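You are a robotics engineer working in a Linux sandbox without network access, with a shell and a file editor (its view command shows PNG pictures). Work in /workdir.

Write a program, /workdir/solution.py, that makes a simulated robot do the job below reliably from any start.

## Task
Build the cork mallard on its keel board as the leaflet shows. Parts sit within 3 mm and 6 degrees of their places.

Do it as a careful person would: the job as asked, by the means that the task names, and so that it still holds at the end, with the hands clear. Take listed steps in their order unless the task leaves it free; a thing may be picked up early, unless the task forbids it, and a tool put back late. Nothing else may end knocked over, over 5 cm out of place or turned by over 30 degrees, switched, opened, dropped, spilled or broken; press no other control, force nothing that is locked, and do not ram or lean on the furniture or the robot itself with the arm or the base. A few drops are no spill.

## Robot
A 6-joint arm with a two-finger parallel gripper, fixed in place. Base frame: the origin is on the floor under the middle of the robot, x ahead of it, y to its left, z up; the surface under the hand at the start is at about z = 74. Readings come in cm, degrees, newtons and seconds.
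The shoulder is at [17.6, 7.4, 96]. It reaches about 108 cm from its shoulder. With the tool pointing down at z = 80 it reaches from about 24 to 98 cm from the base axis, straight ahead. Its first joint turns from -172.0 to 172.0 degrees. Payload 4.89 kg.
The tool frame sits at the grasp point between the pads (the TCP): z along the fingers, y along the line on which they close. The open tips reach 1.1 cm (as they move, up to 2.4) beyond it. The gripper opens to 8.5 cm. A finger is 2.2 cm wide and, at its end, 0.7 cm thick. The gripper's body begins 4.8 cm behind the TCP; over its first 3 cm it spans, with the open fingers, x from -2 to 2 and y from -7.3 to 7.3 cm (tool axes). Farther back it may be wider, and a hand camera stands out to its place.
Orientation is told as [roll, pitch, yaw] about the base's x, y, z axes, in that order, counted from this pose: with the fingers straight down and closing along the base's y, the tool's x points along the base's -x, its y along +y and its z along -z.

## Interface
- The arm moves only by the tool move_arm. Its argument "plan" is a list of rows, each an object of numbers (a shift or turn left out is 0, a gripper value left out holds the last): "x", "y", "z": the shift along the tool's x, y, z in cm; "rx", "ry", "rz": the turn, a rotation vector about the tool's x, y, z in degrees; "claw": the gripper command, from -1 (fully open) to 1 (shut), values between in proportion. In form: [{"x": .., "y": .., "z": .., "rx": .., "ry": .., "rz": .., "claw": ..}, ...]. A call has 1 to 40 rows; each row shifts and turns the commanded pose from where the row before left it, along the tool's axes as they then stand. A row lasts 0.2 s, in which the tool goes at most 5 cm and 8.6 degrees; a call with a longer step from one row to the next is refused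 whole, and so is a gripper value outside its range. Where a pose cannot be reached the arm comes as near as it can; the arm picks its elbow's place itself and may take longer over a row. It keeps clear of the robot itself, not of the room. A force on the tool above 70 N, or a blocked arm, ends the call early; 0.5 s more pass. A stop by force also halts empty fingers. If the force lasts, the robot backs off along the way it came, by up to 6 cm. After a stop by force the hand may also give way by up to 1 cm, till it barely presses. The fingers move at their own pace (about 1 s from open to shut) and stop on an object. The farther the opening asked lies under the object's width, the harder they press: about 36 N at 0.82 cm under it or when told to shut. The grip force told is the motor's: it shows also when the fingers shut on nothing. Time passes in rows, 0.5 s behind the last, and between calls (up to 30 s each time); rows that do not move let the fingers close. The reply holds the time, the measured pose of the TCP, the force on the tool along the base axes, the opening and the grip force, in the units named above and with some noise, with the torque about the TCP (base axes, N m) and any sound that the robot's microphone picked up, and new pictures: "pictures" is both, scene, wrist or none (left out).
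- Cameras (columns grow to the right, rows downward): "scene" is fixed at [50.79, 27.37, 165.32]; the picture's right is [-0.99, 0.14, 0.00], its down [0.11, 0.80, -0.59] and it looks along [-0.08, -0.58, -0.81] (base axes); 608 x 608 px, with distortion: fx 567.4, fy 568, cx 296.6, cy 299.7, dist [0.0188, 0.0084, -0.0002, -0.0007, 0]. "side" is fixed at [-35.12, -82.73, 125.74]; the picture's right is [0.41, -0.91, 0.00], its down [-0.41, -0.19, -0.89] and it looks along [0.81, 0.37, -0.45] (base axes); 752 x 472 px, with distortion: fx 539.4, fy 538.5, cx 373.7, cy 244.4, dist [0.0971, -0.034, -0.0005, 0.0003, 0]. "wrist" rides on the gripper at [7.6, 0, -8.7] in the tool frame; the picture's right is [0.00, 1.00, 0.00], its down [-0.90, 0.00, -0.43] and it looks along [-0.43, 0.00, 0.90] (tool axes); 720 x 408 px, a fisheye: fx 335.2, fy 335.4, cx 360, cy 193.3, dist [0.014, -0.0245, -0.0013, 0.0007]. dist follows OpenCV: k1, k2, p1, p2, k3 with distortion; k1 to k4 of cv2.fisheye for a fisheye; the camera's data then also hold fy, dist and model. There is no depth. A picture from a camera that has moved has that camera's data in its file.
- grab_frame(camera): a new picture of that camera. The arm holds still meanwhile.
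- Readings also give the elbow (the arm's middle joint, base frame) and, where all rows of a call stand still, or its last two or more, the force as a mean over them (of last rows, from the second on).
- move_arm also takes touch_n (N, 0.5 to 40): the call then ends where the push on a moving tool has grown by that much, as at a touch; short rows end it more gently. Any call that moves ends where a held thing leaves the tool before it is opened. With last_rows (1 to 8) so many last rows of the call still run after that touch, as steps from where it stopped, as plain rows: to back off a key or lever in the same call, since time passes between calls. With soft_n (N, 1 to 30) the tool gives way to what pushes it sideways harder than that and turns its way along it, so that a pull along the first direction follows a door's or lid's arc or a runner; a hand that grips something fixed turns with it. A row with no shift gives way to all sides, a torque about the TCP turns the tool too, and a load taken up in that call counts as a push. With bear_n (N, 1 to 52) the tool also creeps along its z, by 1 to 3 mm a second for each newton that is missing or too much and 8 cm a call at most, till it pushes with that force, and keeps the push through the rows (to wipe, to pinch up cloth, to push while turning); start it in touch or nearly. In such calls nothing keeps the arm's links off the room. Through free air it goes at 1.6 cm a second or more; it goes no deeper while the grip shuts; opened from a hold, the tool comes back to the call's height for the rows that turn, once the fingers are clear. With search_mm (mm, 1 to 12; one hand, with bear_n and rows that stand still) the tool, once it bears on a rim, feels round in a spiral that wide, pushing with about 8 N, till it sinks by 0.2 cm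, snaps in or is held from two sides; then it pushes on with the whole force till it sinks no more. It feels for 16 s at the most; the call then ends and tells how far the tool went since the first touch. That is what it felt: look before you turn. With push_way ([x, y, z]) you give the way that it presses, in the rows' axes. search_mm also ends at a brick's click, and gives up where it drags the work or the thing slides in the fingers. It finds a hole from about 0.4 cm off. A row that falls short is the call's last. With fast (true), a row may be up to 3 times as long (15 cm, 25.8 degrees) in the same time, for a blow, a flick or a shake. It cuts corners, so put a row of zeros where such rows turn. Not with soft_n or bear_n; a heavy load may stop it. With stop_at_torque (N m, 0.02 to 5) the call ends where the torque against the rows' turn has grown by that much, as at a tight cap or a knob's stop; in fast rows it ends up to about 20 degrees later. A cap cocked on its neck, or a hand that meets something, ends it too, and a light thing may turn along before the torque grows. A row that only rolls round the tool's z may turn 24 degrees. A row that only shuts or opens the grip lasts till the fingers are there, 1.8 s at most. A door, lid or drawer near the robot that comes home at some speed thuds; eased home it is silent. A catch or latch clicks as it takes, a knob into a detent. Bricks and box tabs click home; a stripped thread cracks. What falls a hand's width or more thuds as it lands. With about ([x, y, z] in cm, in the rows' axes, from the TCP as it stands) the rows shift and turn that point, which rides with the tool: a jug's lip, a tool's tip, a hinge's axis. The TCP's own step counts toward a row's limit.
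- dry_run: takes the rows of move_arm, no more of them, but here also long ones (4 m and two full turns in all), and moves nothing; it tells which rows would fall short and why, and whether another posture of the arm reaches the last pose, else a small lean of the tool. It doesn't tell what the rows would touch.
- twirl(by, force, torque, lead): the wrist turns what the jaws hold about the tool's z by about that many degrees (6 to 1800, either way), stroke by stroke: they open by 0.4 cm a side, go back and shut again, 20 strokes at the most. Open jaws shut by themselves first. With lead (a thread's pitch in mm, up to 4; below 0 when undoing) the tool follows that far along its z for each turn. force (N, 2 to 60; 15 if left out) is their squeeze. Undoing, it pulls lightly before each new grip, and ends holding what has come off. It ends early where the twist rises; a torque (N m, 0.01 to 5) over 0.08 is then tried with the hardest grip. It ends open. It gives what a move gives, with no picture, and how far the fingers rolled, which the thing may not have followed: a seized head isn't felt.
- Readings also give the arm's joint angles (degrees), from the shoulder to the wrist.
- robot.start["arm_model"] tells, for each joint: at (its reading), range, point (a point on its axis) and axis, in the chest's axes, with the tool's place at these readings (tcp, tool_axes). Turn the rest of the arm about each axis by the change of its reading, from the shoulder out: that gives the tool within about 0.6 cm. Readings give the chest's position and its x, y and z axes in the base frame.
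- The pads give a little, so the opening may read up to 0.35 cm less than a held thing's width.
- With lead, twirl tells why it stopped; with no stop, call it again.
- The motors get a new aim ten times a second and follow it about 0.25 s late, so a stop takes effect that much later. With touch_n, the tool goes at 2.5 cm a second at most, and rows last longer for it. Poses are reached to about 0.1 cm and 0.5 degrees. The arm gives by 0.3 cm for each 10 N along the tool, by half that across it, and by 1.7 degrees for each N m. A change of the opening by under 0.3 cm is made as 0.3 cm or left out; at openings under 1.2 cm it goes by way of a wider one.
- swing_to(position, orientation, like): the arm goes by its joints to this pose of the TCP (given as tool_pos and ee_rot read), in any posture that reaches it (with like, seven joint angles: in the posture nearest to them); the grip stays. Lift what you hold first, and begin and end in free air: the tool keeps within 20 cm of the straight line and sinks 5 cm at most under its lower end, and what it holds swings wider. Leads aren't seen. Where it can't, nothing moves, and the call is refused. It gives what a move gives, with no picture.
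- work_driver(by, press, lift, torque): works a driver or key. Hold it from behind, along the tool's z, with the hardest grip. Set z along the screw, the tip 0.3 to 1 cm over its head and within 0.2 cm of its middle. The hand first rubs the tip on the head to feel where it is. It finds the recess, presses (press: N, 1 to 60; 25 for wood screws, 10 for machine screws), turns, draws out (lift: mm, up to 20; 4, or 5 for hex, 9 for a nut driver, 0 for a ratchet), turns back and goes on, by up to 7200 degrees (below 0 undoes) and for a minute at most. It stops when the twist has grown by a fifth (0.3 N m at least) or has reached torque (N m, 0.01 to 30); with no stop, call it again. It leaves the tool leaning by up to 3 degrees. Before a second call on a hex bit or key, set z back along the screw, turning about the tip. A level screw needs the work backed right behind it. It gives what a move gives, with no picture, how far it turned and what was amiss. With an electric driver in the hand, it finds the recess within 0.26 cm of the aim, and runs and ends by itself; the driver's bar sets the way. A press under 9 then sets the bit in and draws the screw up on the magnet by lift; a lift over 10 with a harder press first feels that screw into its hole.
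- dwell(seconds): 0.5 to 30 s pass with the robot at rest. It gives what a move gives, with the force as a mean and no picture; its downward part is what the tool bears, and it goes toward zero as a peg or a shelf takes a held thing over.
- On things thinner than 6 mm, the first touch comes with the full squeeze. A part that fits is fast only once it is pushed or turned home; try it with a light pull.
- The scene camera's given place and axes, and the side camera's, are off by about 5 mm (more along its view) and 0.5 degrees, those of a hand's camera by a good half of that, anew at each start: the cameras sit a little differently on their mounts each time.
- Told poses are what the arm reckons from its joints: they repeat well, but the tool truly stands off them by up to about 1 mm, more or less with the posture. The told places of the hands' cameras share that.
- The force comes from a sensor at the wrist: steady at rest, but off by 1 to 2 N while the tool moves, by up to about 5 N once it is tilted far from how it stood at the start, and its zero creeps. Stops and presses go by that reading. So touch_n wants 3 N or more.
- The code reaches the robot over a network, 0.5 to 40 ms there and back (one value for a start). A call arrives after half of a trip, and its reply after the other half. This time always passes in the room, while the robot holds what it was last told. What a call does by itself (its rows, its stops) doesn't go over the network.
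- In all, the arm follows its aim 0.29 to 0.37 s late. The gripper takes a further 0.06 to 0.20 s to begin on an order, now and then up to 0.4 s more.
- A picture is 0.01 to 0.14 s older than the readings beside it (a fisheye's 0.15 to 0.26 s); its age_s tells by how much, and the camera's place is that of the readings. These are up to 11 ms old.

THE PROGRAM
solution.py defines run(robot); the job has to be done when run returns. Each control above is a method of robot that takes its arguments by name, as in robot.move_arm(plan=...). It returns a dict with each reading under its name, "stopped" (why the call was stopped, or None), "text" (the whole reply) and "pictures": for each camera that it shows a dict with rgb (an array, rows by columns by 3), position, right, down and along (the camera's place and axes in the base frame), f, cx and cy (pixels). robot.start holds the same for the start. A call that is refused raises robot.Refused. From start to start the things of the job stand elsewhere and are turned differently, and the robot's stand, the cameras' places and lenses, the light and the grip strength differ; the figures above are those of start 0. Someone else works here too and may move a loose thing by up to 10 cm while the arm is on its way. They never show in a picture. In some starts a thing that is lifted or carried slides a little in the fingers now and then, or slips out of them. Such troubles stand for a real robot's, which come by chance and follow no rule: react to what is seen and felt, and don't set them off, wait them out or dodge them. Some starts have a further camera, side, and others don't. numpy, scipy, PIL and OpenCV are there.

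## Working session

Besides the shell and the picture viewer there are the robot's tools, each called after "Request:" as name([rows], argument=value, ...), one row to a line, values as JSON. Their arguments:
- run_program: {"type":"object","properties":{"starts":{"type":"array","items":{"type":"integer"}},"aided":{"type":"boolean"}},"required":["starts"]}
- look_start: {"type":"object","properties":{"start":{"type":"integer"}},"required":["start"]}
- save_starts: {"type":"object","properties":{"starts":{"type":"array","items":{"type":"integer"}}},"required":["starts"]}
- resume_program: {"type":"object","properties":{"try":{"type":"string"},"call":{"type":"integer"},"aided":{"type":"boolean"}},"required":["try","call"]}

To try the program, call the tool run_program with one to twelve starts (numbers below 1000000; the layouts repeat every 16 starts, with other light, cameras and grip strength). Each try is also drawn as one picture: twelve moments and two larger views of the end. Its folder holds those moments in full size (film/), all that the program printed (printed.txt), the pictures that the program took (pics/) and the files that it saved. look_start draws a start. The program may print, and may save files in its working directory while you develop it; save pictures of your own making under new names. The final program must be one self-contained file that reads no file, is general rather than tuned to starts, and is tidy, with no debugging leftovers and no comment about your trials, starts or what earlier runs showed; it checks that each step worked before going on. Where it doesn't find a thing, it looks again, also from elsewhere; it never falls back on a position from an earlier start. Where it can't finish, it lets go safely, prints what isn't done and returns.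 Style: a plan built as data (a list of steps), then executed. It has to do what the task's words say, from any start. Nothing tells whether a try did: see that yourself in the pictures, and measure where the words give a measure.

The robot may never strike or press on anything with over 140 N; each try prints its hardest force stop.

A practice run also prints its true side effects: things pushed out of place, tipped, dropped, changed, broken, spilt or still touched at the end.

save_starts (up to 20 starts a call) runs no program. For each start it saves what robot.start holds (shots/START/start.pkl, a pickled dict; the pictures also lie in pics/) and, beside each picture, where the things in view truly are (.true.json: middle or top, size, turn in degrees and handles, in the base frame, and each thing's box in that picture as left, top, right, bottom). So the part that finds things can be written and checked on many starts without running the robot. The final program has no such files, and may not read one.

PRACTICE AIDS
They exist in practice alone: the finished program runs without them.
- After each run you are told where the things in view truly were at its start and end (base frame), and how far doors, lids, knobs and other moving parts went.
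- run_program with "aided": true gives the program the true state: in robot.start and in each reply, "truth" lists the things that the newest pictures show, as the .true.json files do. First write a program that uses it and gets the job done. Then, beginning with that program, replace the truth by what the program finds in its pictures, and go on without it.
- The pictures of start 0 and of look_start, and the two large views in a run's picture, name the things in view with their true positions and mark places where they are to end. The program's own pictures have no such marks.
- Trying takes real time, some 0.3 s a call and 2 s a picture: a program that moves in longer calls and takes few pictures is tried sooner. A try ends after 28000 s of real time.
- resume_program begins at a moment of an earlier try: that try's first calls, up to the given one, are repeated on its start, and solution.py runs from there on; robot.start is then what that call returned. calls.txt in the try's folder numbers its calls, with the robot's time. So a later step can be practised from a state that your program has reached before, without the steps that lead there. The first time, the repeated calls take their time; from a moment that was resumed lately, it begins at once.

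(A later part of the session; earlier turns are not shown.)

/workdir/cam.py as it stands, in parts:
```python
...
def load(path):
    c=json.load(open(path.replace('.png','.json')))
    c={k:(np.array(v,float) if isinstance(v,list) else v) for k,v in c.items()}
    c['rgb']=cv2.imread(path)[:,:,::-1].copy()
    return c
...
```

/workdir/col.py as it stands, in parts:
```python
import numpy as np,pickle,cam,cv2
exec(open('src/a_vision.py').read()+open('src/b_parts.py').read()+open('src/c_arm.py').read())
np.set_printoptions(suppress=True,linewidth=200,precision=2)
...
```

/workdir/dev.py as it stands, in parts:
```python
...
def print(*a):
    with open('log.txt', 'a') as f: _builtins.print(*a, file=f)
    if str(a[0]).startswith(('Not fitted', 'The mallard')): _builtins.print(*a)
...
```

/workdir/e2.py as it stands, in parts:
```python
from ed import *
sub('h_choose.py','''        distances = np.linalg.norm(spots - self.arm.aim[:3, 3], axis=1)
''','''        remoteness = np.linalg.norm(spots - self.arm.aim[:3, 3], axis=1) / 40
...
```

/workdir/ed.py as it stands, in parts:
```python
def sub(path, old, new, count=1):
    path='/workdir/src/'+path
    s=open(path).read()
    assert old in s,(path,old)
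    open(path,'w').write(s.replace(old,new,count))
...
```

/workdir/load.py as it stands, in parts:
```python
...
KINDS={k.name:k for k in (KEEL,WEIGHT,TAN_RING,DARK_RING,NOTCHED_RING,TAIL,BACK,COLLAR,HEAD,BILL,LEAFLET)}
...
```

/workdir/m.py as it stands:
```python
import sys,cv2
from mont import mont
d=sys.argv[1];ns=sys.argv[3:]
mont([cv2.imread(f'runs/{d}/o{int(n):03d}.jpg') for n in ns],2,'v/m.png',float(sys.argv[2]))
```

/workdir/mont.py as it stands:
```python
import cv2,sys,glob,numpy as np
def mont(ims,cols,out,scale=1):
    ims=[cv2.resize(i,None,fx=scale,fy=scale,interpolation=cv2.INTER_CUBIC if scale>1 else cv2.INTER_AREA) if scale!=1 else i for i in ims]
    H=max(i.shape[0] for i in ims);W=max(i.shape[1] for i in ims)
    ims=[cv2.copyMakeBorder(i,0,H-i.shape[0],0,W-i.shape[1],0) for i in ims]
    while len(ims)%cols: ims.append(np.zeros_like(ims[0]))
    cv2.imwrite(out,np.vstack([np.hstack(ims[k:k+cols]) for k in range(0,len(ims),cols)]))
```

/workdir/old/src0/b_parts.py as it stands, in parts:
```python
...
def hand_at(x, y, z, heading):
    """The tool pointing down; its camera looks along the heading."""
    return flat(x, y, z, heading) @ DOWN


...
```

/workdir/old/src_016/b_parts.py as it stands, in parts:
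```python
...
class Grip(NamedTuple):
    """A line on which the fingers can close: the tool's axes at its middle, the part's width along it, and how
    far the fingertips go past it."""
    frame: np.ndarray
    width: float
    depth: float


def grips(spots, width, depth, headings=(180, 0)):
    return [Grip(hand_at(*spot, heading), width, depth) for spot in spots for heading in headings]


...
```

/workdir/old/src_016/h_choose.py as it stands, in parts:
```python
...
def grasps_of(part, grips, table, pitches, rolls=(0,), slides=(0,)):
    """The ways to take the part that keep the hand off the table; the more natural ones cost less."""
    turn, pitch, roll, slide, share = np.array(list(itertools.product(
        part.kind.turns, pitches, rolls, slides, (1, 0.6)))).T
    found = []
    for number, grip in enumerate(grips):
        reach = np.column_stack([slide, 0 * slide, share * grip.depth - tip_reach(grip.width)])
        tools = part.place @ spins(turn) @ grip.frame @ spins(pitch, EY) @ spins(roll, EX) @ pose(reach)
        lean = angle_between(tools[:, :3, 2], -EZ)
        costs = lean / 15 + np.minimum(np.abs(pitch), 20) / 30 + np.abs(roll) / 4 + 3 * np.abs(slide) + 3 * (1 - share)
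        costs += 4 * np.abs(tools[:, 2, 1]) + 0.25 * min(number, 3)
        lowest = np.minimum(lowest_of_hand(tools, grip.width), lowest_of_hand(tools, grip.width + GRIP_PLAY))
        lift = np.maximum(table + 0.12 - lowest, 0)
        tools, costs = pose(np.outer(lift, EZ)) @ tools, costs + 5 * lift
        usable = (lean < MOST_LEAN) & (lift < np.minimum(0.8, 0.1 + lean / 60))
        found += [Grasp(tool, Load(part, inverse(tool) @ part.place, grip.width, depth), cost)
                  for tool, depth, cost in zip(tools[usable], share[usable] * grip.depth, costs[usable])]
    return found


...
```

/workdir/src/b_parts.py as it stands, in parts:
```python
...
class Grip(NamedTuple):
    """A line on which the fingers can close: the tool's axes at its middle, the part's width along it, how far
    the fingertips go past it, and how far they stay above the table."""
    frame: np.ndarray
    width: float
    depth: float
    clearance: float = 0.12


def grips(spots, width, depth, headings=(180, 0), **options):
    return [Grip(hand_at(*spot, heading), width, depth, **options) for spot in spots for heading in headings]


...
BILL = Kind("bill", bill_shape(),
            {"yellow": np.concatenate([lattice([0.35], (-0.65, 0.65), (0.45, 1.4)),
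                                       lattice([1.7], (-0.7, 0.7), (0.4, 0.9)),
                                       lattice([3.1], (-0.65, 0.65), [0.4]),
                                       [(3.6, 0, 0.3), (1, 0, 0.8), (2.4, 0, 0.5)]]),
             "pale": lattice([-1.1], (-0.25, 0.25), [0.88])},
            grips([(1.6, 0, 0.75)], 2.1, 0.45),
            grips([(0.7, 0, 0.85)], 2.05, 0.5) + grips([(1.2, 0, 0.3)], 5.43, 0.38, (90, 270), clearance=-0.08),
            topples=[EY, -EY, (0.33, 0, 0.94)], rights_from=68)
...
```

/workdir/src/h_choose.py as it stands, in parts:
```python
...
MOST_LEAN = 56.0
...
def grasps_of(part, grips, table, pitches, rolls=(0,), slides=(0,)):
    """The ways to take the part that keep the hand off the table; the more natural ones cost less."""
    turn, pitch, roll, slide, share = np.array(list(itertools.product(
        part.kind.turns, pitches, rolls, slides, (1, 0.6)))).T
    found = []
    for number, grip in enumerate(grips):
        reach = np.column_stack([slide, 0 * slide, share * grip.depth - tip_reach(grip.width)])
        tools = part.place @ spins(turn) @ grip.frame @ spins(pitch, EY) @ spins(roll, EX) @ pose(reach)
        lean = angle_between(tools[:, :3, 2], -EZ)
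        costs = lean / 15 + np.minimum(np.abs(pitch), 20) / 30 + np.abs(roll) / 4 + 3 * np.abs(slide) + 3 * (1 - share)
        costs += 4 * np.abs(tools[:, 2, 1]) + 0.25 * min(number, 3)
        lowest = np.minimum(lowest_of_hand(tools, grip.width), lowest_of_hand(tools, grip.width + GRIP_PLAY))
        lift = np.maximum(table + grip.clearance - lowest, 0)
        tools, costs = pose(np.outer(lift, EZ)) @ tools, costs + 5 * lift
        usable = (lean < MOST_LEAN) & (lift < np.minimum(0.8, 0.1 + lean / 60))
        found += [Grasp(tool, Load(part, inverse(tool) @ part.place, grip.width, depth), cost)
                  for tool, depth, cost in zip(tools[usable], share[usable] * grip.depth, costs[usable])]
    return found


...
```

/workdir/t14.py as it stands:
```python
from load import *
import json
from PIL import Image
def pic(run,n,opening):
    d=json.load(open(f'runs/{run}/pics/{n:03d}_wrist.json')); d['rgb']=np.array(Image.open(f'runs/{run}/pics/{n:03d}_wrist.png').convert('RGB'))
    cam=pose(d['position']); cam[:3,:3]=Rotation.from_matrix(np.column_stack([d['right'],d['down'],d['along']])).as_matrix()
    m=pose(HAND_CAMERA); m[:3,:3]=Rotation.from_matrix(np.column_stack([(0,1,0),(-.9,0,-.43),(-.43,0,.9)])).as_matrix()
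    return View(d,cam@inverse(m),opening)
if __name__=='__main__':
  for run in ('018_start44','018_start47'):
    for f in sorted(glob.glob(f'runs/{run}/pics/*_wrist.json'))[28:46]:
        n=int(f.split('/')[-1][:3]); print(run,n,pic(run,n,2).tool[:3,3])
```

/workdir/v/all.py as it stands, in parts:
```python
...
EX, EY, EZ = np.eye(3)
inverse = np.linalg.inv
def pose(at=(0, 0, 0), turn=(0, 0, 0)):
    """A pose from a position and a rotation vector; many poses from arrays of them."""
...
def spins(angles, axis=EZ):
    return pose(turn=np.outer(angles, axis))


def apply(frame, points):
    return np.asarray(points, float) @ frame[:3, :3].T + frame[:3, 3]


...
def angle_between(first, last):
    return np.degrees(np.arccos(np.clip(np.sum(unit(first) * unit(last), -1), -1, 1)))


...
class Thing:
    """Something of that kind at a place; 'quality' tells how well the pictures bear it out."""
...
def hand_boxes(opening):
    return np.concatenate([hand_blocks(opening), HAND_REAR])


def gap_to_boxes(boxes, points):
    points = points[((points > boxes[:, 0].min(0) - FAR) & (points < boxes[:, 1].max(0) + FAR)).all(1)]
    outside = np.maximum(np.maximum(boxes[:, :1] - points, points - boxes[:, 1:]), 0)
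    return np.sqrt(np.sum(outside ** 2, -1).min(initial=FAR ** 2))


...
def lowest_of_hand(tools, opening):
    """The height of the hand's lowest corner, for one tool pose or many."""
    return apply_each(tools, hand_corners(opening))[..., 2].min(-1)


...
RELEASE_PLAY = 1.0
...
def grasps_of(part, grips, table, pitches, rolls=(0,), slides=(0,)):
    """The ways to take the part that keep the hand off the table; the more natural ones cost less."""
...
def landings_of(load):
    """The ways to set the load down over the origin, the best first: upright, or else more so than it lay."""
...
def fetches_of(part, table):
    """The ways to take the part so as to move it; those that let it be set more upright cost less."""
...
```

```bash
cd /workdir; cat load.py | head -30; cat ed.py; cat g1.py | head -40; cat > t27.py <<'EOF'
from load import *
for k in KINDS.values():
    if not k.grips: continue
    for r,rest in enumerate(k.rests):
        part=Thing(k,rest)
        F=sorted(fetches_of(part,0.0),key=lambda g:g.cost)
        def line_low(g):
            # height of grip line ends
            pass
        out=[]
        allg=[*k.grips,*k.spare_grips]
        for n,grip in enumerate(allg):
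            G=[g._replace(cost=g.cost+L[0].cost+0.25*min(n,3)) for g in grasps_of(part,[grip],0.0,range(-180,180,9),rolls=(0,-8,8,-15,15))
               if gap_to_boxes(hand_boxes(g.load.width+RELEASE_PLAY),apply(g.load.hold,k.shape.skin)) and (L:=landings_of(g.load))]
            if G:
                ends=apply(rest@grip.frame,[(0,s*grip.width/2,0) for s in (-1,1)])
                out.append((min(g.cost for g in G),n,grip.width,ends[:,2].min()))
        print(k.name,r,f'tilt{part.tilt:.0f}',' | '.join(f'c{c:.1f} #{n} w{w:.2f} z{z:.2f}' for c,n,w,z in sorted(out)[:40] if z<0.45 or c==min(out)[0]))
EOF
python t27.py
```

```text
import glob,pickle,time,os,sys
os.environ.setdefault('OMP_NUM_THREADS','1');os.environ.setdefault('OPENBLAS_NUM_THREADS','1')
exec(compile(''.join(open(f).read() for f in sorted(glob.glob('/workdir/src/[a-z]_*.py'))),'/workdir/v/all.py','exec'))
open('/workdir/v/all.py','w').write(''.join(open(f).read() for f in sorted(glob.glob('/workdir/src/[a-z]_*.py'))))
from mont import mont
np.set_printoptions(suppress=True,linewidth=220,precision=2)
KINDS={k.name:k for k in (KEEL,WEIGHT,TAN_RING,DARK_RING,NOTCHED_RING,TAIL,BACK,COLLAR,HEAD,BILL,LEAFLET)}
OFF={'tail board':(3.15,0),'mallard head':(-.7,0),'bill':(-1.3,0),'keel board':(-.15,0),'leaflet':(0,-9.6),'tan cork ring':(-.1,0),'dark cork ring':(-.1,0),'notched cork ring':(-.1,0),'cork back':(-.1,0)}
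def true_things(lists):
    T={}
    for l in lists:
        for t in l: T[(t['name'],round(t['centre'][0]/2),round(t['centre'][1]/2))]=t
    out=[]
    for t in T.values():
        th=Thing(KINDS[t['name']],flat(*t['centre'][:2],78.2 if t['name']=='keel board' else 74,t['yaw'])@flat(*OFF.get(t['name'],(0,0)),0))
        if not any(o.kind is th.kind and norm(o.middle-th.middle)<1 for o in out): out.append(th)
    return out
def err(th,T):
    c=[t for t in T if t.kind is th.kind]
    if not c: return (99,0)
    t=min(c,key=lambda t:norm(t.middle-th.middle))
    per=360/len(th.kind.turns) if th.kind is not WEIGHT else 1e-3
    return round(norm(t.middle-th.middle),2),round((yaw_of(th.place)-yaw_of(t.place)+per/2)%per-per/2,1)
def wview(r): return View(r['pictures']['wrist'],tool_pose(r),r['gripper_width'])
def overlay(view,mount,things,S=2,screens=()):
    im=cv2.resize(np.clip(view.rgb,0,255).astype(np.uint8)[:,:,::-1],None,fx=S,fy=S,interpolation=cv2.INTER_CUBIC)
    for t in things:
        m=match_edges(view,mount,t.kind.shape,t.place,3,screens)
        if m is None: continue
        for q,o,w in zip(m.pixels-m.offset[:,None]*m.outward,m.offset,m.weight):
def sub(path, old, new, count=1):
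    path='/workdir/src/'+path
    s=open(path).read()
    assert old in s,(path,old)
    open(path,'w').write(s.replace(old,new,count))
def between(path, first, last, new):
    path='/workdir/src/'+path
    s=open(path).read()
    a=s.index(first); b=s.index(last,a) if last else len(s)
    open(path,'w').write(s[:a]+new+s[b:])
from load import *
class R: pass
def rig(start):
    r=R(); r.start=pickle.load(open(f'shots/{start}/start.pkl','rb')); return Arm(r)
def show(arm,b,part):
    step=next(s for s in PLAN if s.kind is part.kind)
    c=Chooser(arm,b,step,[part],[]); t=time.time()
    g=None
    if g: print('fits',round(g.cost,2)); return None
    g=c.fetching_grasp(part)
    if not g: print(f'NO GRASP {time.time()-t:.1f}s'); return None
    l=c.landing(g.load)
    print(f'grasp {time.time()-t:.1f}s cost{g.cost:.1f} lean{angle_between(g.tool[:3,2],-EZ):.0f} w{g.load.width} at{inverse(g.load.hold)[:3,3]}','landing',l and f'cost{l.cost:.1f} lean{angle_between(l.tool[:3,2],-EZ):.0f} heldtilt{Thing(part.kind,l.tool@g.load.hold).tilt:.0f} resttilt{Thing(part.kind,l.place).tilt:.0f} {l.place[:3,3]}')
    return l and l.place
if __name__=='__main__':
  for f,st in ():
    kind,V,mount,b,cells=load_free('runs/'+f+'.pkl')
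    part=Hunt(kind,V,mount,b).search(cells)[0]; b.loose=[t for t in b.loose if t.kind is not kind]+[part]
    show(rig(st),b,part)
  kind,V,mount,b,cells=load_free("runs/011_start1/free04.pkl"); arm=rig(1); b.loose=[]; Chooser.can_fit=lambda s,l:True
  for kind in dict.fromkeys(s.kind for s in PLAN):
    for down,rest in zip(kind.topples,kind.rests[1:]):
      for yaw in (120,):
        part=Thing(kind,flat(68,-20,b.top,yaw)@rest,1); b.loose=[part]
        print(kind.name,np.round(down,2),end=': '); show(arm,b,part)
ballast weight 0 tilt0 c0.0 #0 w3.40 z0.75
ballast weight 1 tilt90 c6.9 #0 w3.40 z0.00
tan cork ring 0 tilt0 c0.0 #0 w2.80 z1.00
tan cork ring 1 tilt180 c17.9 #8 w2.80 z0.80
dark cork ring 0 tilt0 c0.0 #0 w2.80 z1.00
dark cork ring 1 tilt180 c18.1 #5 w2.80 z0.75
notched cork ring 0 tilt0 c0.0 #0 w2.60 z1.00
notched cork ring 1 tilt180 c18.1 #0 w2.60 z0.75
tail board 0 tilt0 c0.0 #0 w3.60 z0.60
tail board 1 tilt90 c7.4 #6 w1.00 z2.60
tail board 2 tilt90 c7.4 #9 w1.00 z2.60
tail board 3 tilt126 c12.1 #6 w1.00 z2.11 | c31.1 #0 w3.60 z0.23 | c31.4 #1 w3.60 z0.23 | c32.0 #4 w3.60 z0.23 | c32.0 #5 w3.60 z0.23 | c32.2 #2 w3.60 z0.23 | c32.4 #3 w3.60 z0.23
tail board 4 tilt126 c12.1 #9 w1.00 z2.11 | c31.1 #0 w3.60 z0.23 | c31.4 #1 w3.60 z0.23 | c32.0 #4 w3.60 z0.23 | c32.0 #5 w3.60 z0.23 | c32.2 #2 w3.60 z0.23 | c32.4 #3 w3.60 z0.23
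tail board 5 tilt160 c12.8 #1 w3.60 z2.65
cork back 0 tilt0 c0.0 #0 w2.45 z2.90
cork back 1 tilt142 c14.0 #12 w0.94 z3.87
cork back 2 tilt142 c14.0 #15 w0.94 z3.87
cork back 3 tilt180 
neck collar 0 tilt0 c0.0 #0 w3.92 z0.55
neck collar 1 tilt90 c6.9 #0 w3.92 z0.00 | c9.4 #1 w3.92 z0.14
neck collar 2 tilt90 c7.4 #2 w3.92 z1.96
mallard head 0 tilt0 c0.0 #0 w3.95 z3.80
mallard head 1 tilt87 c7.0 #2 w5.48 z2.04
mallard head 2 tilt87 c7.0 #2 w5.48 z2.04
mallard head 3 tilt61 c4.6 #1 w3.95 z2.64
mallard head 4 tilt90 c6.7 #0 w3.95 z2.42
mallard head 5 tilt90 c6.7 #0 w3.95 z3.05
bill 0 tilt0 c0.0 #0 w2.10 z0.63 | c2.0 #4 w5.43 z0.18 | c2.0 #5 w5.43 z0.18
bill 1 tilt90 c8.0 #4 w5.43 z1.06
bill 2 tilt90 c8.0 #5 w5.43 z1.06
bill 3 tilt161 c15.7 #2 w2.05 z0.71 | c23.2 #4 w5.43 z0.17 | c23.2 #5 w5.43 z0.17
```

```bash
cd /workdir; python - <<'EOF'
from ed import *
sub('b_parts.py','''    """A line on which the fingers can close: the tool's axes at its middle, the part's width along it, how far
    the fingertips go past it, and how far they stay above the table."""
    frame: np.ndarray
    width: float
    depth: float
    clearance: float = 0.12


def grips(spots, width, depth, headings=(180, 0), **options):
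    return [Grip(hand_at(*spot, heading), width, depth, **options) for spot in spots for heading in headings]
''','''    """A line on which the fingers can close: the tool's axes at its middle, the part's width along it, and how
    far the fingertips go past it."""
    frame: np.ndarray
    width: float
    depth: float


def grips(spots, width, depth, headings=(180, 0)):
    return [Grip(hand_at(*spot, heading), width, depth) for spot in spots for heading in headings]
''')
sub('b_parts.py','''grips([(0.7, 0, 0.85)], 2.05, 0.5) + grips([(1.2, 0, 0.3)], 5.43, 0.38, (90, 270), clearance=-0.08),''',
 '''grips([(0.7, 0, 0.85), (0.5, 0, 0.4)], 2.05, 0.5) + grips([(1.2, 0, 0.3)], 5.43, 0.38, (90, 270)),''')
sub('h_choose.py','''        tools = part.place @ spins(turn) @ grip.frame @ spins(pitch, EY) @ spins(roll, EX) @ pose(reach)
''','''        lines = part.place @ spins(turn) @ grip.frame
        tools = lines @ spins(pitch, EY) @ spins(roll, EX) @ pose(reach)
''')
sub('h_choose.py','table + grip.clearance - lowest','table + 0.12 - lowest')
sub('h_choose.py','''        usable = (lean < MOST_LEAN) & (lift < np.minimum(0.8, 0.1 + lean / 60))
''','''        lower_end = lines[:, 2, 3] - np.abs(lines[:, 2, 1]) * grip.width / 2
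        usable = (lean < MOST_LEAN) & (lift < np.minimum(0.8, 0.1 + lean / 60)) & (lower_end > table + 0.3)
''')
EOF
python t27.py | grep -E "bill|collar|weight"; cat > t28.py <<'EOF'
from load import *
for r,rest in enumerate(BILL.rests):
    part=Thing(BILL,rest)
    F=sorted(fetches_of(part,0.0),key=lambda g:g.cost)
    print('rest',r,len(F))
    for g in F[:3]:
        l=landings_of(g.load)[0]
        print(f'   cost{g.cost:.1f} w{g.load.width} lean{angle_between(g.tool[:3,2],-EZ):.0f} at{inverse(g.load.hold)[:3,3]} low{lowest_of_hand(g.tool,g.load.width):.2f} -> rest{l.rest} lean{angle_between(l.tool[:3,2],-EZ):.0f} heldtilt{Thing(BILL,l.tool@g.load.hold).tilt:.0f}', 'bill x', (l.tool@g.load.hold)[:3,0])
EOF
python t28.py
```

```text
ballast weight 0 tilt0 c0.0 #0 w3.40 z0.75
ballast weight 1 tilt90 c6.9 #0 w3.40 z0.00
neck collar 0 tilt0 c0.0 #0 w3.92 z0.55
neck collar 1 tilt90 c6.9 #0 w3.92 z0.00 | c9.4 #1 w3.92 z0.14
neck collar 2 tilt90 c7.4 #2 w3.92 z1.96
bill 0 tilt0 c0.0 #0 w2.10 z0.63
bill 1 tilt90 c8.1 #6 w5.43 z1.06
bill 2 tilt90 c8.1 #7 w5.43 z1.06
bill 3 tilt161 c13.5 #4 w2.05 z1.20 | c13.5 #5 w2.05 z1.20
rest 0 264
   cost0.0 w2.1 lean0 at[ 1.6  -0.    2.71] low0.18 -> rest0 lean0 heldtilt0 bill x [ 1. -0.  0.]
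   cost0.2 w2.1 lean0 at[1.6  0.   2.71] low0.18 -> rest0 lean0 heldtilt0 bill x [1. 0. 0.]
   cost0.5 w2.05 lean0 at[ 0.7  -0.    2.76] low0.23 -> rest0 lean0 heldtilt0 bill x [ 1. -0.  0.]
rest 1 208
   cost8.1 w5.43 lean36 at[ 1.2  -1.34  1.26] low0.12 -> rest0 lean20 heldtilt34 bill x [ 1. -0. -0.]
   cost8.1 w5.43 lean36 at[ 1.2  -1.34  1.26] low0.12 -> rest0 lean20 heldtilt34 bill x [ 1. -0. -0.]
   cost8.3 w5.43 lean9 at[ 1.2  -1.62  0.56] low0.51 -> rest0 lean30 heldtilt51 bill x [ 1. -0. -0.]
rest 2 208
   cost8.1 w5.43 lean36 at[1.2  1.34 1.26] low0.12 -> rest0 lean20 heldtilt34 bill x [ 1. -0.  0.]
   cost8.1 w5.43 lean36 at[1.2  1.34 1.26] low0.12 -> rest0 lean20 heldtilt34 bill x [ 1. -0.  0.]
   cost8.3 w5.43 lean9 at[1.2  1.62 0.56] low0.51 -> rest0 lean30 heldtilt51 bill x [ 1. -0.  0.]
rest 3 430
   cost13.5 w2.05 lean44 at[-1.22  0.   -0.51] low0.12 -> rest0 lean49 heldtilt68 bill x [ 0.37  0.   -0.93]
   cost13.5 w2.05 lean44 at[-1.22  0.   -0.51] low0.12 -> rest0 lean49 heldtilt68 bill x [ 0.37  0.   -0.93]
   cost13.7 w2.05 lean53 at[-1.35  0.   -0.28] low0.12 -> rest0 lean40 heldtilt68 bill x [ 0.37  0.   -0.93]
```

```bash
cd /workdir; cat mkshim.py; grep -n -E "^==|measu|gauge|HUNT|: " runs/036_start101/log.txt | sed -n '/bill/,$p' | cut -c1-210 | head -60
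```

```text
"""mkshim.py RUN freeNN: writes shim.py, which restores the bench as it was at that hunt; prints the call to resume at."""
import sys,pickle,base64,re,zlib
run,n=sys.argv[1],int(sys.argv[2]); start=int(run.split('start')[1])
d=pickle.load(open(f'runs/{run}/free{n:02d}.pkl','rb'))
st=pickle.load(open(f'shots/{start}/start.pkl','rb'))
state={k:d[k] for k in ('mount','top','table','standing','loose')}
state['start']={k:st[k] for k in ('arm_model','chest position')}
blob=base64.b64encode(zlib.compress(pickle.dumps(state))).decode()
open('shim.py','w').write(f'''
import base64 as _b, zlib as _z
DOUBT = {int(len(sys.argv) > 3)} > 0
_S = _pickle.loads(_z.decompress(_b.b64decode("{blob}")))
def _bearings(self):
    kinds = {{k.name: k for k in (KEEL, CRADLE, STAND, *[s.kind for s in PLAN])}}
    b = self.bench; b.top = _S['top']; self.mount = _S['mount']
    b.cells = np.unpackbits(_S['table'])[:MAP.shape[0] * MAP.shape[1]].reshape(MAP.shape[:2]) > 0
    self.duck_in_doubt = DOUBT
    st = [Thing(kinds[n], p, 1.0) for n, p in _S['standing']]
    b.leaflet = [t for t in st if t.kind is STAND]; b.built = [t for t in st if t.kind is not STAND]
    b.loose = [Thing(kinds[n], p, q) for n, p, q in _S['loose']]
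Worker.get_bearings = _bearings
_run2 = run
def run(robot):
    for k, v in _S['start'].items(): robot.start.setdefault(k, v)
    _run2(robot)
''')
t=0
for l in open(f'runs/{run}/log.txt'):
    m=re.match(r' +m *\d+ t(\d+)',l)
    if m: t=int(m[1])
    if l.startswith(f'    HUNT{n} '): break
print([l.strip() for l in open(f'runs/{run}/calls.txt') if t<float(l.split()[1])<t+3])
367:== bill cpu 43 
375:      m  9 t538 [73.3, -49.82, 76.51] [-0.2, 0.0, -150.5] d[ 0.04 -0.01 -0.08] [ 0.2  0.1 -0.4] F[0.3 0.1 0.5] w3.74 {'touch_n': 6}  
377:    gauge s0.79/0.82 change [-0.04  0.03 -0.  ] [0.  0.  0.5] bias [ 0.   -0.    0.03] [0.  0.8 0.1] o104
378:      m 36 t547 [61.54, -53.66, 95.99] [0.2, -0.2, -68.0] d[16.14  5.4   5.62] [   0.4   -0.3 -112.9] F[0.8 0.7 0.1] w0.0  stopped in row 19: the held thing left the tool; the command ['heard: thud']
379:bill: it slipped from the fingers
380:== bill cpu 44 doubt
387:    HUNT2 bill 1.9s low-0.3 ['q0.66 [ 81.84 -42.75  74.23] yaw176 tilt163', 'q0.60 [ 81.92 -42.8   74.77] yaw177 tilt9'] o107
391:    HUNT3 bill 2.5s low0.0 ['q0.77 [ 81.64 -42.72  74.45] yaw175 tilt161', 'q0.65 [ 81.48 -42.71  75.09] yaw176 tilt6'] o110
398:== bill cpu 52 
402:    HUNT4 bill 2.4s low-0.0 ['q0.77 [ 81.63 -42.74  74.4 ] yaw175 tilt161', 'q0.68 [ 81.48 -42.75  75.04] yaw177 tilt9'] o115
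407:      m 10 t618 [81.14, -42.16, 76.9] [11.6, -16.9, -100.5] d[-0.05  0.03  0.09] [0.2 0.  0. ] F[0.2 0.5 1.2] w7.07 {'touch_n': 6}  
408:      m  2 t620 [81.39, -42.11, 78.02] [12.1, -17.0, -100.6] d[0.2  0.08 1.21] [-0.  -0.4  0.1] F[0.12 0.95 2.81] w0.0  stopped in row 1: the force on the tool passed its limit at  
411:bill: the fingers didn't close on it
412:== bill cpu 55 
419:    HUNT5 bill 2.2s low-0.1 ['q0.81 [ 80.87 -43.32  74.36] yaw173 tilt161', 'q0.81 [ 80.7  -43.3   74.92] yaw173 tilt7'] o120
423:    HUNT6 bill 2.0s low-0.0 ['q0.82 [ 80.92 -43.31  74.41] yaw173 tilt161', 'q0.70 [ 80.8  -43.32  75.01] yaw174 tilt7'] o123
428:      m  9 t667 [80.51, -42.55, 76.84] [-12.6, 23.3, 74.6] d[-0.01  0.05 -0.05] [ 0.1  0.4 -0.2] F[0.8 0.4 1.2] w7.03 {'touch_n': 6}  
429:      m  2 t669 [80.96, -42.42, 78.06] [-13.9, 23.4, 74.1] d[0.44 0.18 1.17] [-0.3 -0.7 -0.2] F[ 1.06  3.87 11.37] w0.0  stopped in row 1: the held thing left the tool; the commande 
432:bill: the fingers didn't close on it
433:== bill cpu 61 
440:    HUNT7 bill 2.1s low-0.0 ['q0.75 [ 80.46 -43.78  74.41] yaw175 tilt161', 'q0.73 [ 80.34 -43.78  75.  ] yaw175 tilt4'] o128
444:    HUNT8 bill 2.0s low0.0 ['q0.81 [ 80.48 -43.78  74.45] yaw175 tilt161', 'q0.67 [ 80.34 -43.79  75.06] yaw175 tilt6'] o131
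449:      m 10 t712 [80.06, -43.35, 76.77] [11.6, -14.8, -100.4] d[ 0.05 -0.03 -0.04] [0.1 0.2 0. ] F[0.5 0.  1.2] w7.03 {'touch_n': 6}  
450:      m  2 t714 [80.27, -43.31, 78.06] [11.9, -15.0, -100.6] d[0.26 0.01 1.25] [-0.1 -0.  -0.1] F[0.12 1.62 6.76] w0.0  stopped in row 2: the held thing left the tool; the commande 
453:bill: the fingers didn't close on it
454:== bill cpu 67 
461:    HUNT9 bill 2.2s low-0.0 ['q0.79 [ 79.49 -44.36  75.06] yaw172 tilt5', 'q0.78 [ 79.65 -44.38  74.44] yaw172 tilt161'] o136
465:    HUNT10 bill 2.4s low0.0 ['q0.83 [ 79.68 -44.39  74.45] yaw172 tilt161', 'q0.69 [ 79.55 -44.39  75.04] yaw172 tilt5'] o139
470:      m  9 t762 [79.32, -43.7, 76.74] [-12.6, 23.3, 72.7] d[ 0.01 -0.03 -0.13] [ 0.2 -0.  -0.4] F[0.4 0.3 1. ] w7.03 {'touch_n': 6}  
474:bill: the fingers didn't close on it
475:== bill cpu 74 
482:    HUNT11 bill 2.3s low-0.0 ['q0.75 [ 79.07 -45.01  74.39] yaw171 tilt162', 'q0.73 [ 78.93 -44.99  75.01] yaw172 tilt5'] o144
486:    HUNT12 bill 2.2s low-0.0 ['q0.83 [ 79.1  -44.97  74.4 ] yaw171 tilt161', 'q0.67 [ 78.97 -44.97  74.98] yaw172 tilt7'] o147
491:      m 10 t809 [78.58, -44.48, 76.78] [11.6, -15.1, -104.3] d[-0.1  -0.01 -0.03] [ 0.   0.1 -0.1] F[ 0.1 -0.1  1.3] w7.03 {'touch_n': 6}  
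492:      m  2 t811 [78.75, -44.48, 78.02] [11.7, -15.0, -104.3] d[ 0.07 -0.01  1.21] [ 0.1 -0.  -0. ] F[1.48 0.93 8.45] w0.0  stopped in row 2: the held thing left the tool; the commande 
495:bill: the fingers didn't close on it
496:== bill cpu 80 
503:    HUNT13 bill 2.6s low-0.2 ['q0.79 [ 78.08 -45.2   74.91] yaw157 tilt6', 'q0.76 [ 78.24 -45.27  74.33] yaw157 tilt161'] o152
507:    HUNT14 bill 1.6s low0.0 ['q0.79 [ 78.27 -45.26  74.45] yaw157 tilt160', 'q0.68 [ 78.13 -45.24  75.05] yaw158 tilt6'] o155
512:      m 10 t855 [78.28, -44.48, 76.51] [6.3, -23.9, -121.9] d[ 0.01  0.06 -0.07] [0.1 0.  0.1] F[ 0.5 -0.1  1.1] w7.03 {'touch_n': 6}  
513:      m  2 t858 [78.76, -44.35, 77.99] [6.9, -23.8, -122.2] d[0.49 0.19 1.41] [-0.1 -0.5  0.1] F[ 3.78  2.96 15.67] w0.0  stopped in row 1: the held thing left the tool; the commande 
516:bill: the fingers didn't close on it
517:== bill cpu 87 
524:    HUNT15 bill 2.7s low-0.1 ['q0.80 [ 77.4  -45.45  74.37] yaw151 tilt161', 'q0.78 [ 77.28 -45.37  75.03] yaw151 tilt4'] o160
528:    HUNT16 bill 2.7s low0.0 ['q0.85 [ 77.41 -45.45  74.44] yaw151 tilt161', 'q0.75 [ 77.28 -45.38  75.09] yaw151 tilt5'] o163
533:      m  9 t908 [76.73, -45.73, 76.73] [-11.6, -17.8, 67.5] d[-0.   -0.05 -0.1 ] [0.2 0.1 0.2] F[ 0.6 -0.3  0.2] w7.07 {'touch_n': 6}  
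534:      m  2 t909 [76.79, -45.98, 77.92] [-11.7, -17.5, 67.5] d[ 0.06 -0.3   1.09] [-0.1  0.2  0.2] F[ 0.08 -1.11  6.16] w0.04  stopped in row 2: the held thing left the tool; the commande 
537:bill: the fingers didn't close on it
538:== bill cpu 94 
545:    HUNT17 bill 1.9s low-0.1 ['q0.73 [ 76.94 -44.45  74.97] yaw160 tilt8', 'q0.72 [ 77.07 -44.51  74.38] yaw162 tilt162'] o168
549:    HUNT18 bill 1.9s low0.0 ['q0.77 [ 77.08 -44.5   74.43] yaw162 tilt161', 'q0.72 [ 76.94 -44.44  75.08] yaw161 tilt5'] o171
554:      m 10 t952 [76.66, -43.74, 76.73] [11.6, -17.2, -114.4] d[-0.12  0.12 -0.1 ] [0.3 0.2 0.1] F[0.1 0.  0.6] w6.99 {'touch_n': 6}  
556:    measu s0.85/0.85 change [ 0.02 -0.06 -0.19] [ 2.3  0.4 -0.1] bias [0. 0. 0.] [0. 0. 0.] o174
557:    gauge s0.85/0.85 change [ 0.02 -0.06 -0.19] [ 2.3  0.4 -0.1] bias [0. 0. 0.] [0. 0. 0.] o175
560:      m  5 t967 [78.73, -30.33, 77.31] [-1.9, 51.5, 93.9] d[-0.17  0.09 -0.11] [0.2 0.3 0.2] F[0.9 0.5 1.4] w5.51 {'touch_n': 6}  
561:      m  5 t968 [78.71, -30.22, 76.53] [-1.9, 51.8, 93.8] d[-0.19  0.2   0.11] [-0.1  0.3  0.1] F[ 0.6 -0.2  5. ] w5.51 {'touch_n': 4}  
564:bill: it had to be laid ready first
565:== bill cpu 102 
572:    HUNT19 bill 2.3s low-0.1 ['q0.84 [ 78.72 -31.8   74.98] yaw1 tilt89', 'q0.48 [ 78.7  -31.28  75.11] yaw14 tilt96'] o178
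576:    HUNT20 bill 2.4s low-0.0 ['q0.83 [ 78.75 -31.8   75.03] yaw1 tilt90', 'q0.40 [ 78.72 -31.89  75.04] yaw1 tilt3'] o181
```

```bash
cd /workdir; sed -n '/== tan cork ring/,/== dark/p' runs/036_start110/log.txt | cut -c1-230 | head -60; ls runs/036_start110/pics | sed -n 1,200p | grep png | tr '\n' ' ' | cut -c1-900
```

```text
== tan cork ring cpu 19 
    fitting_grasp 0.0s cost0.00 lean0 [ 14.72 -75.85  76.65] grip [0.   4.2  2.67] [  0.  -0. 180.]
      m 27 t141 [14.77, -75.9, 82.67] [-0.1, -0.1, 30.1] d[ 0.05 -0.05  0.02] [-0.  -0.1  0.1] F[0.2 0.2 0.4] w8.47   
    search tan cork ring views=1 0.1s ['q0.25 [ 12.84 -73.06  74.88] yaw-150 tilt0'] [26]
    refine tan cork ring q0.86 colour0.79 mid[ 38.64 -13.67  -4.2 ] [ 38.64 -13.62  -4.2 ] [  0.    0.  -14.9] o27
    fitting_grasp 0.0s cost0.00 lean0 [ 14.76 -76.02  76.65] grip [0.   4.2  2.67] [  0.  -0. 180.]
      m  2 t144 [14.77, -75.9, 82.68] [-0.1, -0.1, 30.1] d[ 0.05 -0.05  0.03] [-0.  -0.1  0.1] F[0.03 0.25 0.43] w4.48   
      m  2 t145 [14.8, -76.09, 80.64] [-0.1, -0.1, 29.6] d[ 0.04 -0.07 -0.01] [-0.  -0.1 -0.2] F[0.4 0.5 0.5] w4.48   
      m  9 t147 [14.8, -76.07, 76.64] [-0.1, -0.1, 29.6] d[ 0.04 -0.05 -0.01] [-0.  -0.1 -0.2] F[ 0.4 -0.1  0.2] w4.48 {'touch_n': 6}  
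      m  2 t149 [14.79, -76.07, 76.69] [0.2, -0.1, 29.8] d[ 0.03 -0.05  0.04] [0.2 0.  0. ] F[-0.41  0.04  0.76] w2.7   
    gauge s0.94/0.97 change [ 0.01 -0.11 -0.  ] [ 0.  -0.1  0.6] bias [0.01 0.01 0.02] [ 0.3 -0.   0.1] o28
      m 25 t156 [52.72, -57.88, 90.82] [0.1, -0.2, 45.4] d[ 0.06 -0.04  0.08] [ 0.1 -0.2  0.1] F[-0.3  0.2 -0.6] w2.7   
    measu s0.42/0.52 change [-0.1   0.04 -0.02] [-5.  -2.4 -0. ] seat [-0.14 -0.05 10.31] [-4.9  2.5  0.1] o29
      m  5 t160 [52.73, -57.82, 89.86] [0.1, -0.2, 45.4] d[0.07 0.02 0.03] [ 0.1 -0.2  0.1] F[ 0.1  0.1 -0.2] w2.7 {'touch_n': 6}  
      m  2 t161 [52.5, -57.78, 89.88] [-4.5, 2.4, 45.3] d[0.   0.03 0.04] [0.2 0.  0.2] F[ 0.4  0.3 -1. ] w2.7 {'touch_n': 6}  
      m  2 t162 [52.63, -57.78, 89.85] [-5.0, 2.7, 44.8] d[0.07 0.04 0.02] [-0.2  0.1 -0.1] F[-0.1  0.3 -0.9] w2.7 {'touch_n': 6}  
      m  2 t163 [52.49, -57.88, 89.93] [-4.8, 2.0, 45.1] d[-0.01 -0.05  0.08] [ 0.  -0.2 -0.2] F[ 0.2  1.6 -0.7] w2.7 {'touch_n': 6}  
      m  8 t165 [52.67, -57.79, 89.06] [-4.7, 2.3, 45.3] d[0.17 0.04 0.23] [-0.1  0.1 -0. ] F[ 0.5  0.  -0.1] w2.7 {'touch_n': 5} stopped in row 8: the force on the tool changed by as much a 
    measu s0.30/0.36 change [ 0. -0.  0.] [ 0.  0. -0.] seat [-0.08  0.09  8.21] [0. 0. 0.] o30
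      m  5 t168 [52.69, -57.81, 90.77] [-4.8, 2.3, 45.2] d[0.19 0.02 0.06] [-0.2  0.  -0.1] F[-0.6  0.1 -1.6] w2.7   
tan cork ring: it can't be made out in the fingers
== tan cork ring cpu 21 doubt
    landing 0.3s cost1.93 lean5 [ 21.18 -74.41  76.68] 
      m 20 t174 [21.26, -74.36, 80.81] [-4.7, 2.5, 30.5] d[0.08 0.05 0.13] [-0.   0.2 -0. ] F[ 0.2  0.3 -0.9] w2.7   
      m  5 t176 [21.26, -74.35, 77.94] [-4.5, 2.2, 30.5] d[0.08 0.06 0.26] [ 0.3  0.  -0. ] F[ 0.3 -0.8  0.8] w2.7 {'touch_n': 6}  
      m  5 t177 [21.26, -74.37, 76.98] [-4.1, 2.5, 30.6] d[0.08 0.04 0.3 ] [0.5 0.5 0.1] F[ 1.4 -1.6  3.1] w2.7 {'touch_n': 4}  
      m  2 t179 [21.26, -74.35, 76.95] [-3.9, 2.4, 30.7] d[0.08 0.06 0.27] [0.7 0.5 0.2] F[ 0.41  0.01 -0.29] w3.72   
      m  9 t182 [21.23, -72.99, 90.93] [-5.0, 2.3, 30.6] d[0.15 0.11 0.12] [-0.2 -0.2  0.1] F[ 0.4  0.  -0.8] w3.72   
    fitting_grasp 0.0s cost0.09 lean1 [ 21.36 -74.5   76.96] grip [-0.    4.2   2.67] [  0.  -0. 180.]
      m  3 t183 [21.53, -74.54, 83.07] [0.6, 0.3, 30.0] d[0.13 0.01 0.11] [-0.1  0.1 -0.1] F[ 0.5 -0.4 -0.1] w3.72   
      m  2 t185 [21.51, -74.47, 83.08] [0.6, 0.3, 30.0] d[0.1  0.08 0.12] [-0.1  0.1 -0.1] F[-0.06  0.13  0.12] w8.51   
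    search tan cork ring views=1 0.2s ['q0.28 [ 19.6  -71.31  74.88] yaw-146 tilt0', 'q0.09 [ 15.12 -80.46  74.88] yaw112 tilt0'] [31]
    refine tan cork ring q0.87 colour0.84 mid[ 32.62 -10.06  -4.2 ] [ 32.63 -10.02  -4.2 ] [  0.    0.  -14.4] o32
      m 14 t190 [50.74, -54.04, 93.53] [-0.1, 0.0, 29.8] d[0.15 0.02 0.02] [-0.1 -0.  -0.2] F[ 0.25 -0.34  0.54] w8.51   
      m 12 t194 [50.74, -54.05, 93.54] [-0.2, 0.1, -59.9] d[0.15 0.01 0.03] [-0.   0.2  0.1] F[ 0.6  0.1 -0.4] w8.51   
      m 12 t198 [50.73, -54.05, 93.54] [-0.1, -0.1, -150.1] d[0.14 0.01 0.03] [ 0.   0.1 -0.1] F[0.1 0.4 0. ] w8.51   
    refine keel board q0.80 colour0.87 mid[-0.02  0.01  0.  ] [-0.02  0.01  0.  ] [ 0.   0.  -0.1] o33
    refine ballast weight q0.78 colour0.95 mid[-0.09 -0.04  0.  ] [-0.09 -0.04  0.  ] [0.  0.  0.1] o34
CHECKED lost 0 moved [-0. -0.  0.] [ 0.  0. -0.]
== tan cork ring cpu 23 
    fitting_grasp 0.0s cost0.00 lean0 [ 21.61 -74.34  76.65] grip [0.   4.2  2.67] [  0.  -0. 180.]
      m 27 t206 [21.68, -74.35, 82.69] [0.0, -0.1, 30.0] d[ 0.07 -0.01  0.04] [ 0.1 -0.1 -0.3] F[ 0.  -0.2  0.1] w8.51   
    search tan cork ring views=1 0.1s ['q0.24 [ 19.68 -71.41  74.88] yaw-149 tilt0'] [35]
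    refine tan cork ring q0.88 colour0.82 mid[ 32.61 -10.06  -4.2 ] [ 32.62 -10.01  -4.2 ] [  0.    0.  -14.4] o36
    fitting_grasp 0.0s cost0.00 lean0 [ 21.62 -74.34  76.65] grip [0.   4.2  2.67] [  0.  -0. 180.]
      m  2 t209 [21.7, -74.35, 82.71] [0.0, -0.1, 30.4] d[ 0.09 -0.01  0.06] [ 0.1 -0.1  0.1] F[ 0.13 -0.14  0.37] w4.45   
      m  2 t210 [21.69, -74.35, 80.73] [0.0, -0.1, 30.4] d[ 0.07 -0.01  0.08] [ 0.1 -0.1  0.1] F[ 0.6 -0.3  0.2] w4.45   
      m  9 t212 [21.69, -74.37, 76.66] [0.0, -0.1, 30.4] d[ 0.07 -0.03  0.01] [ 0.1 -0.1  0.1] F[0.7 0.  0.5] w4.45 {'touch_n': 6}  
      m  2 t214 [21.68, -74.36, 76.71] [0.3, -0.1, 30.5] d[ 0.06 -0.02  0.06] [0.3 0.1 0.2] F[-0.01 -0.12  1.12] w2.7   
    gauge s0.94/0.97 change [ 0.03 -0.12 -0.  ] [ 0.  -0.   0.5] bias [0.01 0.01 0.03] [ 0.3 -0.   0. ] o37
      m 22 t220 [52.83, -57.76, 90.78] [0.0, 0.1, 45.3] d[0.14 0.03 0.02] [-0.4 -0.1 -0. ] F[ 0.   0.1 -0.9] w2.7   
    measu s0.46/0.90 change [-0.   -0.04  0.01] [ 4.3 -0.1  0.4] seat [-0.15  0.22  9.54] [ 4.5 -0.  -0.4] o38
      m  3 t223 [52.84, -57.73, 90.28] [0.1, 0.1, 45.3] d[0.13 0.06 0.02] [-0.3 -0.  -0. ] F[-0.6 -0.2 -0.5] w2.7 {'touch_n': 6}  
      m  3 t225 [52.73, -57.84, 89.93] [4.9, 0.1, 45.8] d[ 0.11  0.07 -0.02] [-0.1  0.3  0. ] F[-0.7  0.3 -1.1] w2.7 {'touch_n': 6}  
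      m  9 t227 [52.76, -57.88, 88.87] [4.9, 0.1, 45.8] d[ 0.14  0.03 -0.03] [-0.1  0.3  0. ] F[ 0.9  0.3 -1.1] w2.7 {'touch_n': 5}  
    measu s0.92/0.92 change [-0.04 -0.01 -0.08] [ 0.4  0.1 -0.1] seat [-0.    0.04  8.04] [ 0.1 -0.2  0.2] o39
      m  6 t230 [52.78, -57.91, 87.44] [4.9, 0.1, 45.8] d[ 0.16 -0.   -0.01] [-0.1  0.3  0. ] F[ 0.  -0.1 -1.2] w2.7 {'touch_n': 6}  
      m  2 t231 [52.68, -57.83, 87.42] [4.8, 0.1, 45.5] d[0.13 0.03 0.01] [-0.4  0.3 -0.1] F[ 1.  -0.9 -0.8] w2.7 {'touch_n': 6}  
      m  2 t232 [52.69, -57.84, 87.38] [5.1, -0.2, 45.5] d[ 0.1   0.06 -0.02] [-0.3  0.3 -0.2] F[ 0.   0.3 -0.9] w2.7 {'touch_n': 6}  
      m  2 t233 [52.69, -57.84, 87.38] [5.1, -0.2, 45.5] d[ 0.08  0.09 -0.05] [-0.1  0.3 -0.4] F[ 0.5  0.4 -0.9] w2.7 {'touch_n': 6}  
000_scene.png 000_side.png 000_wrist.png 001_scene.png 004_wrist.png 007_wrist.png 009_wrist.png 012_wrist.png 014_wrist.png 017_wrist.png 020_wrist.png 028_wrist.png 032_wrist.png 039_wrist.png 042_wrist.png 045_wrist.png 049_wrist.png 054_wrist.png 057_wrist.png 063_wrist.png 066_wrist.png 069_wrist.png 073_wrist.png 078_wrist.png 081_wrist.png 087_wrist.png 089_wrist.png 096_wrist.png 108_wrist.png 110_wrist.png 112_wrist.png 115_wrist.png 118_wrist.png 123_wrist.png 126_wrist.png 130_wrist.png 137_wrist.png 140_wrist.png 145_wrist.png 147_wrist.png 153_wrist.png 155_wrist.png 162_wrist.png 167_wrist.png 170_wrist.png 175_wrist.png 177_wrist.png 183_wrist.png 185_wrist.png 190_wrist.png 194_wrist.png 197_wrist.png 201_wrist.png 204_wrist.png 209_wrist.png 211_wrist.png 217_wrist.png 220_wrist.png 225_wrist.png 228_wrist.png 233_wrist.png 237_wrist.png 241_wrist.png 244_wrist.png 249_w
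```

Request:
save_starts(starts=[101,110])

```text
shots/101: start.pkl, pics/000_scene.true.json, pics/000_wrist.true.json, pics/000_side.true.json
shots/110: start.pkl, pics/000_scene.true.json, pics/000_wrist.true.json, pics/000_side.true.json
```

```bash
cd /workdir; cat > t29.py <<'EOF'
from t14 import *
run='036_start110'
for f in sorted(glob.glob(f'runs/{run}/pics/*_wrist.json'))[9:32]:
    n=int(f.split('/')[-1][:3]); print(n,pic(run,n,2).tool[:3,3])
EOF
python t29.py; grep -n "keel " runs/036_start110/log.txt | head -4; grep KEEL runs/036_start110/log.txt; python m.py 036_start110 0.6 28 29 38 39
```

```text
32 [ 40.9  -44.14  82.48]
39 [ 40.9  -44.16  76.53]
42 [ 48.07 -56.63  83.77]
45 [ 48.07 -56.64  81.94]
49 [ 48.11 -56.65  80.69]
54 [ 48.06 -56.6   86.7 ]
57 [ 27.08 -47.1   82.44]
63 [ 27.01 -47.25  76.48]
66 [ 51.72 -53.02  83.7 ]
69 [ 51.7  -53.04  81.88]
73 [ 51.69 -53.09  80.66]
78 [ 51.71 -53.05  86.64]
81 [ 14.71 -75.9   82.63]
87 [ 14.74 -76.07  76.62]
89 [ 52.69 -57.86  90.75]
96 [ 52.66 -57.84  89.07]
108 [ 21.46 -74.47  83.03]
110 [ 50.7  -54.03  93.5 ]
112 [ 50.73 -53.99  93.52]
115 [ 50.77 -54.    93.49]
118 [ 21.64 -74.35  82.68]
123 [ 21.62 -74.4   76.68]
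126 [ 52.79 -57.79  90.71]
1:    search keel board views=1 0.2s ['q0.85 [ 48.88 -55.06  82.17] yaw-136 tilt0', 'q0.22 [  56.25 -111.7    82.18] yaw35 tilt0', 'q0.08 [102.3  -20.13  82.17] yaw39 tilt0'] 
11:      stock keel board views=3 0.5s ['q0.74 [ 49.3  -54.96  82.17] yaw-135 tilt0', 'q0.08 [111.11 -29.63  82.17] yaw-13 tilt0', 'q0.05 [ 94.69 -13.01  82.17] yaw-103 tilt0'] 
16:    keel [ 49.74 -54.91  78.23] [  -0.    -0.  -135.2] 0.94 [ 0.12  0.25 -0.07  0.01 -0.05  0.  ]
22:    keel [ 49.74 -54.9   78.18] [  -0.    -0.  -135.3] 0.94 [ 0.09  0.27 -0.03  0.12 -0.02  0.15]
KEEL 49.74 -54.9 78.18 -135.34 clock 564.4 cpu 36
```

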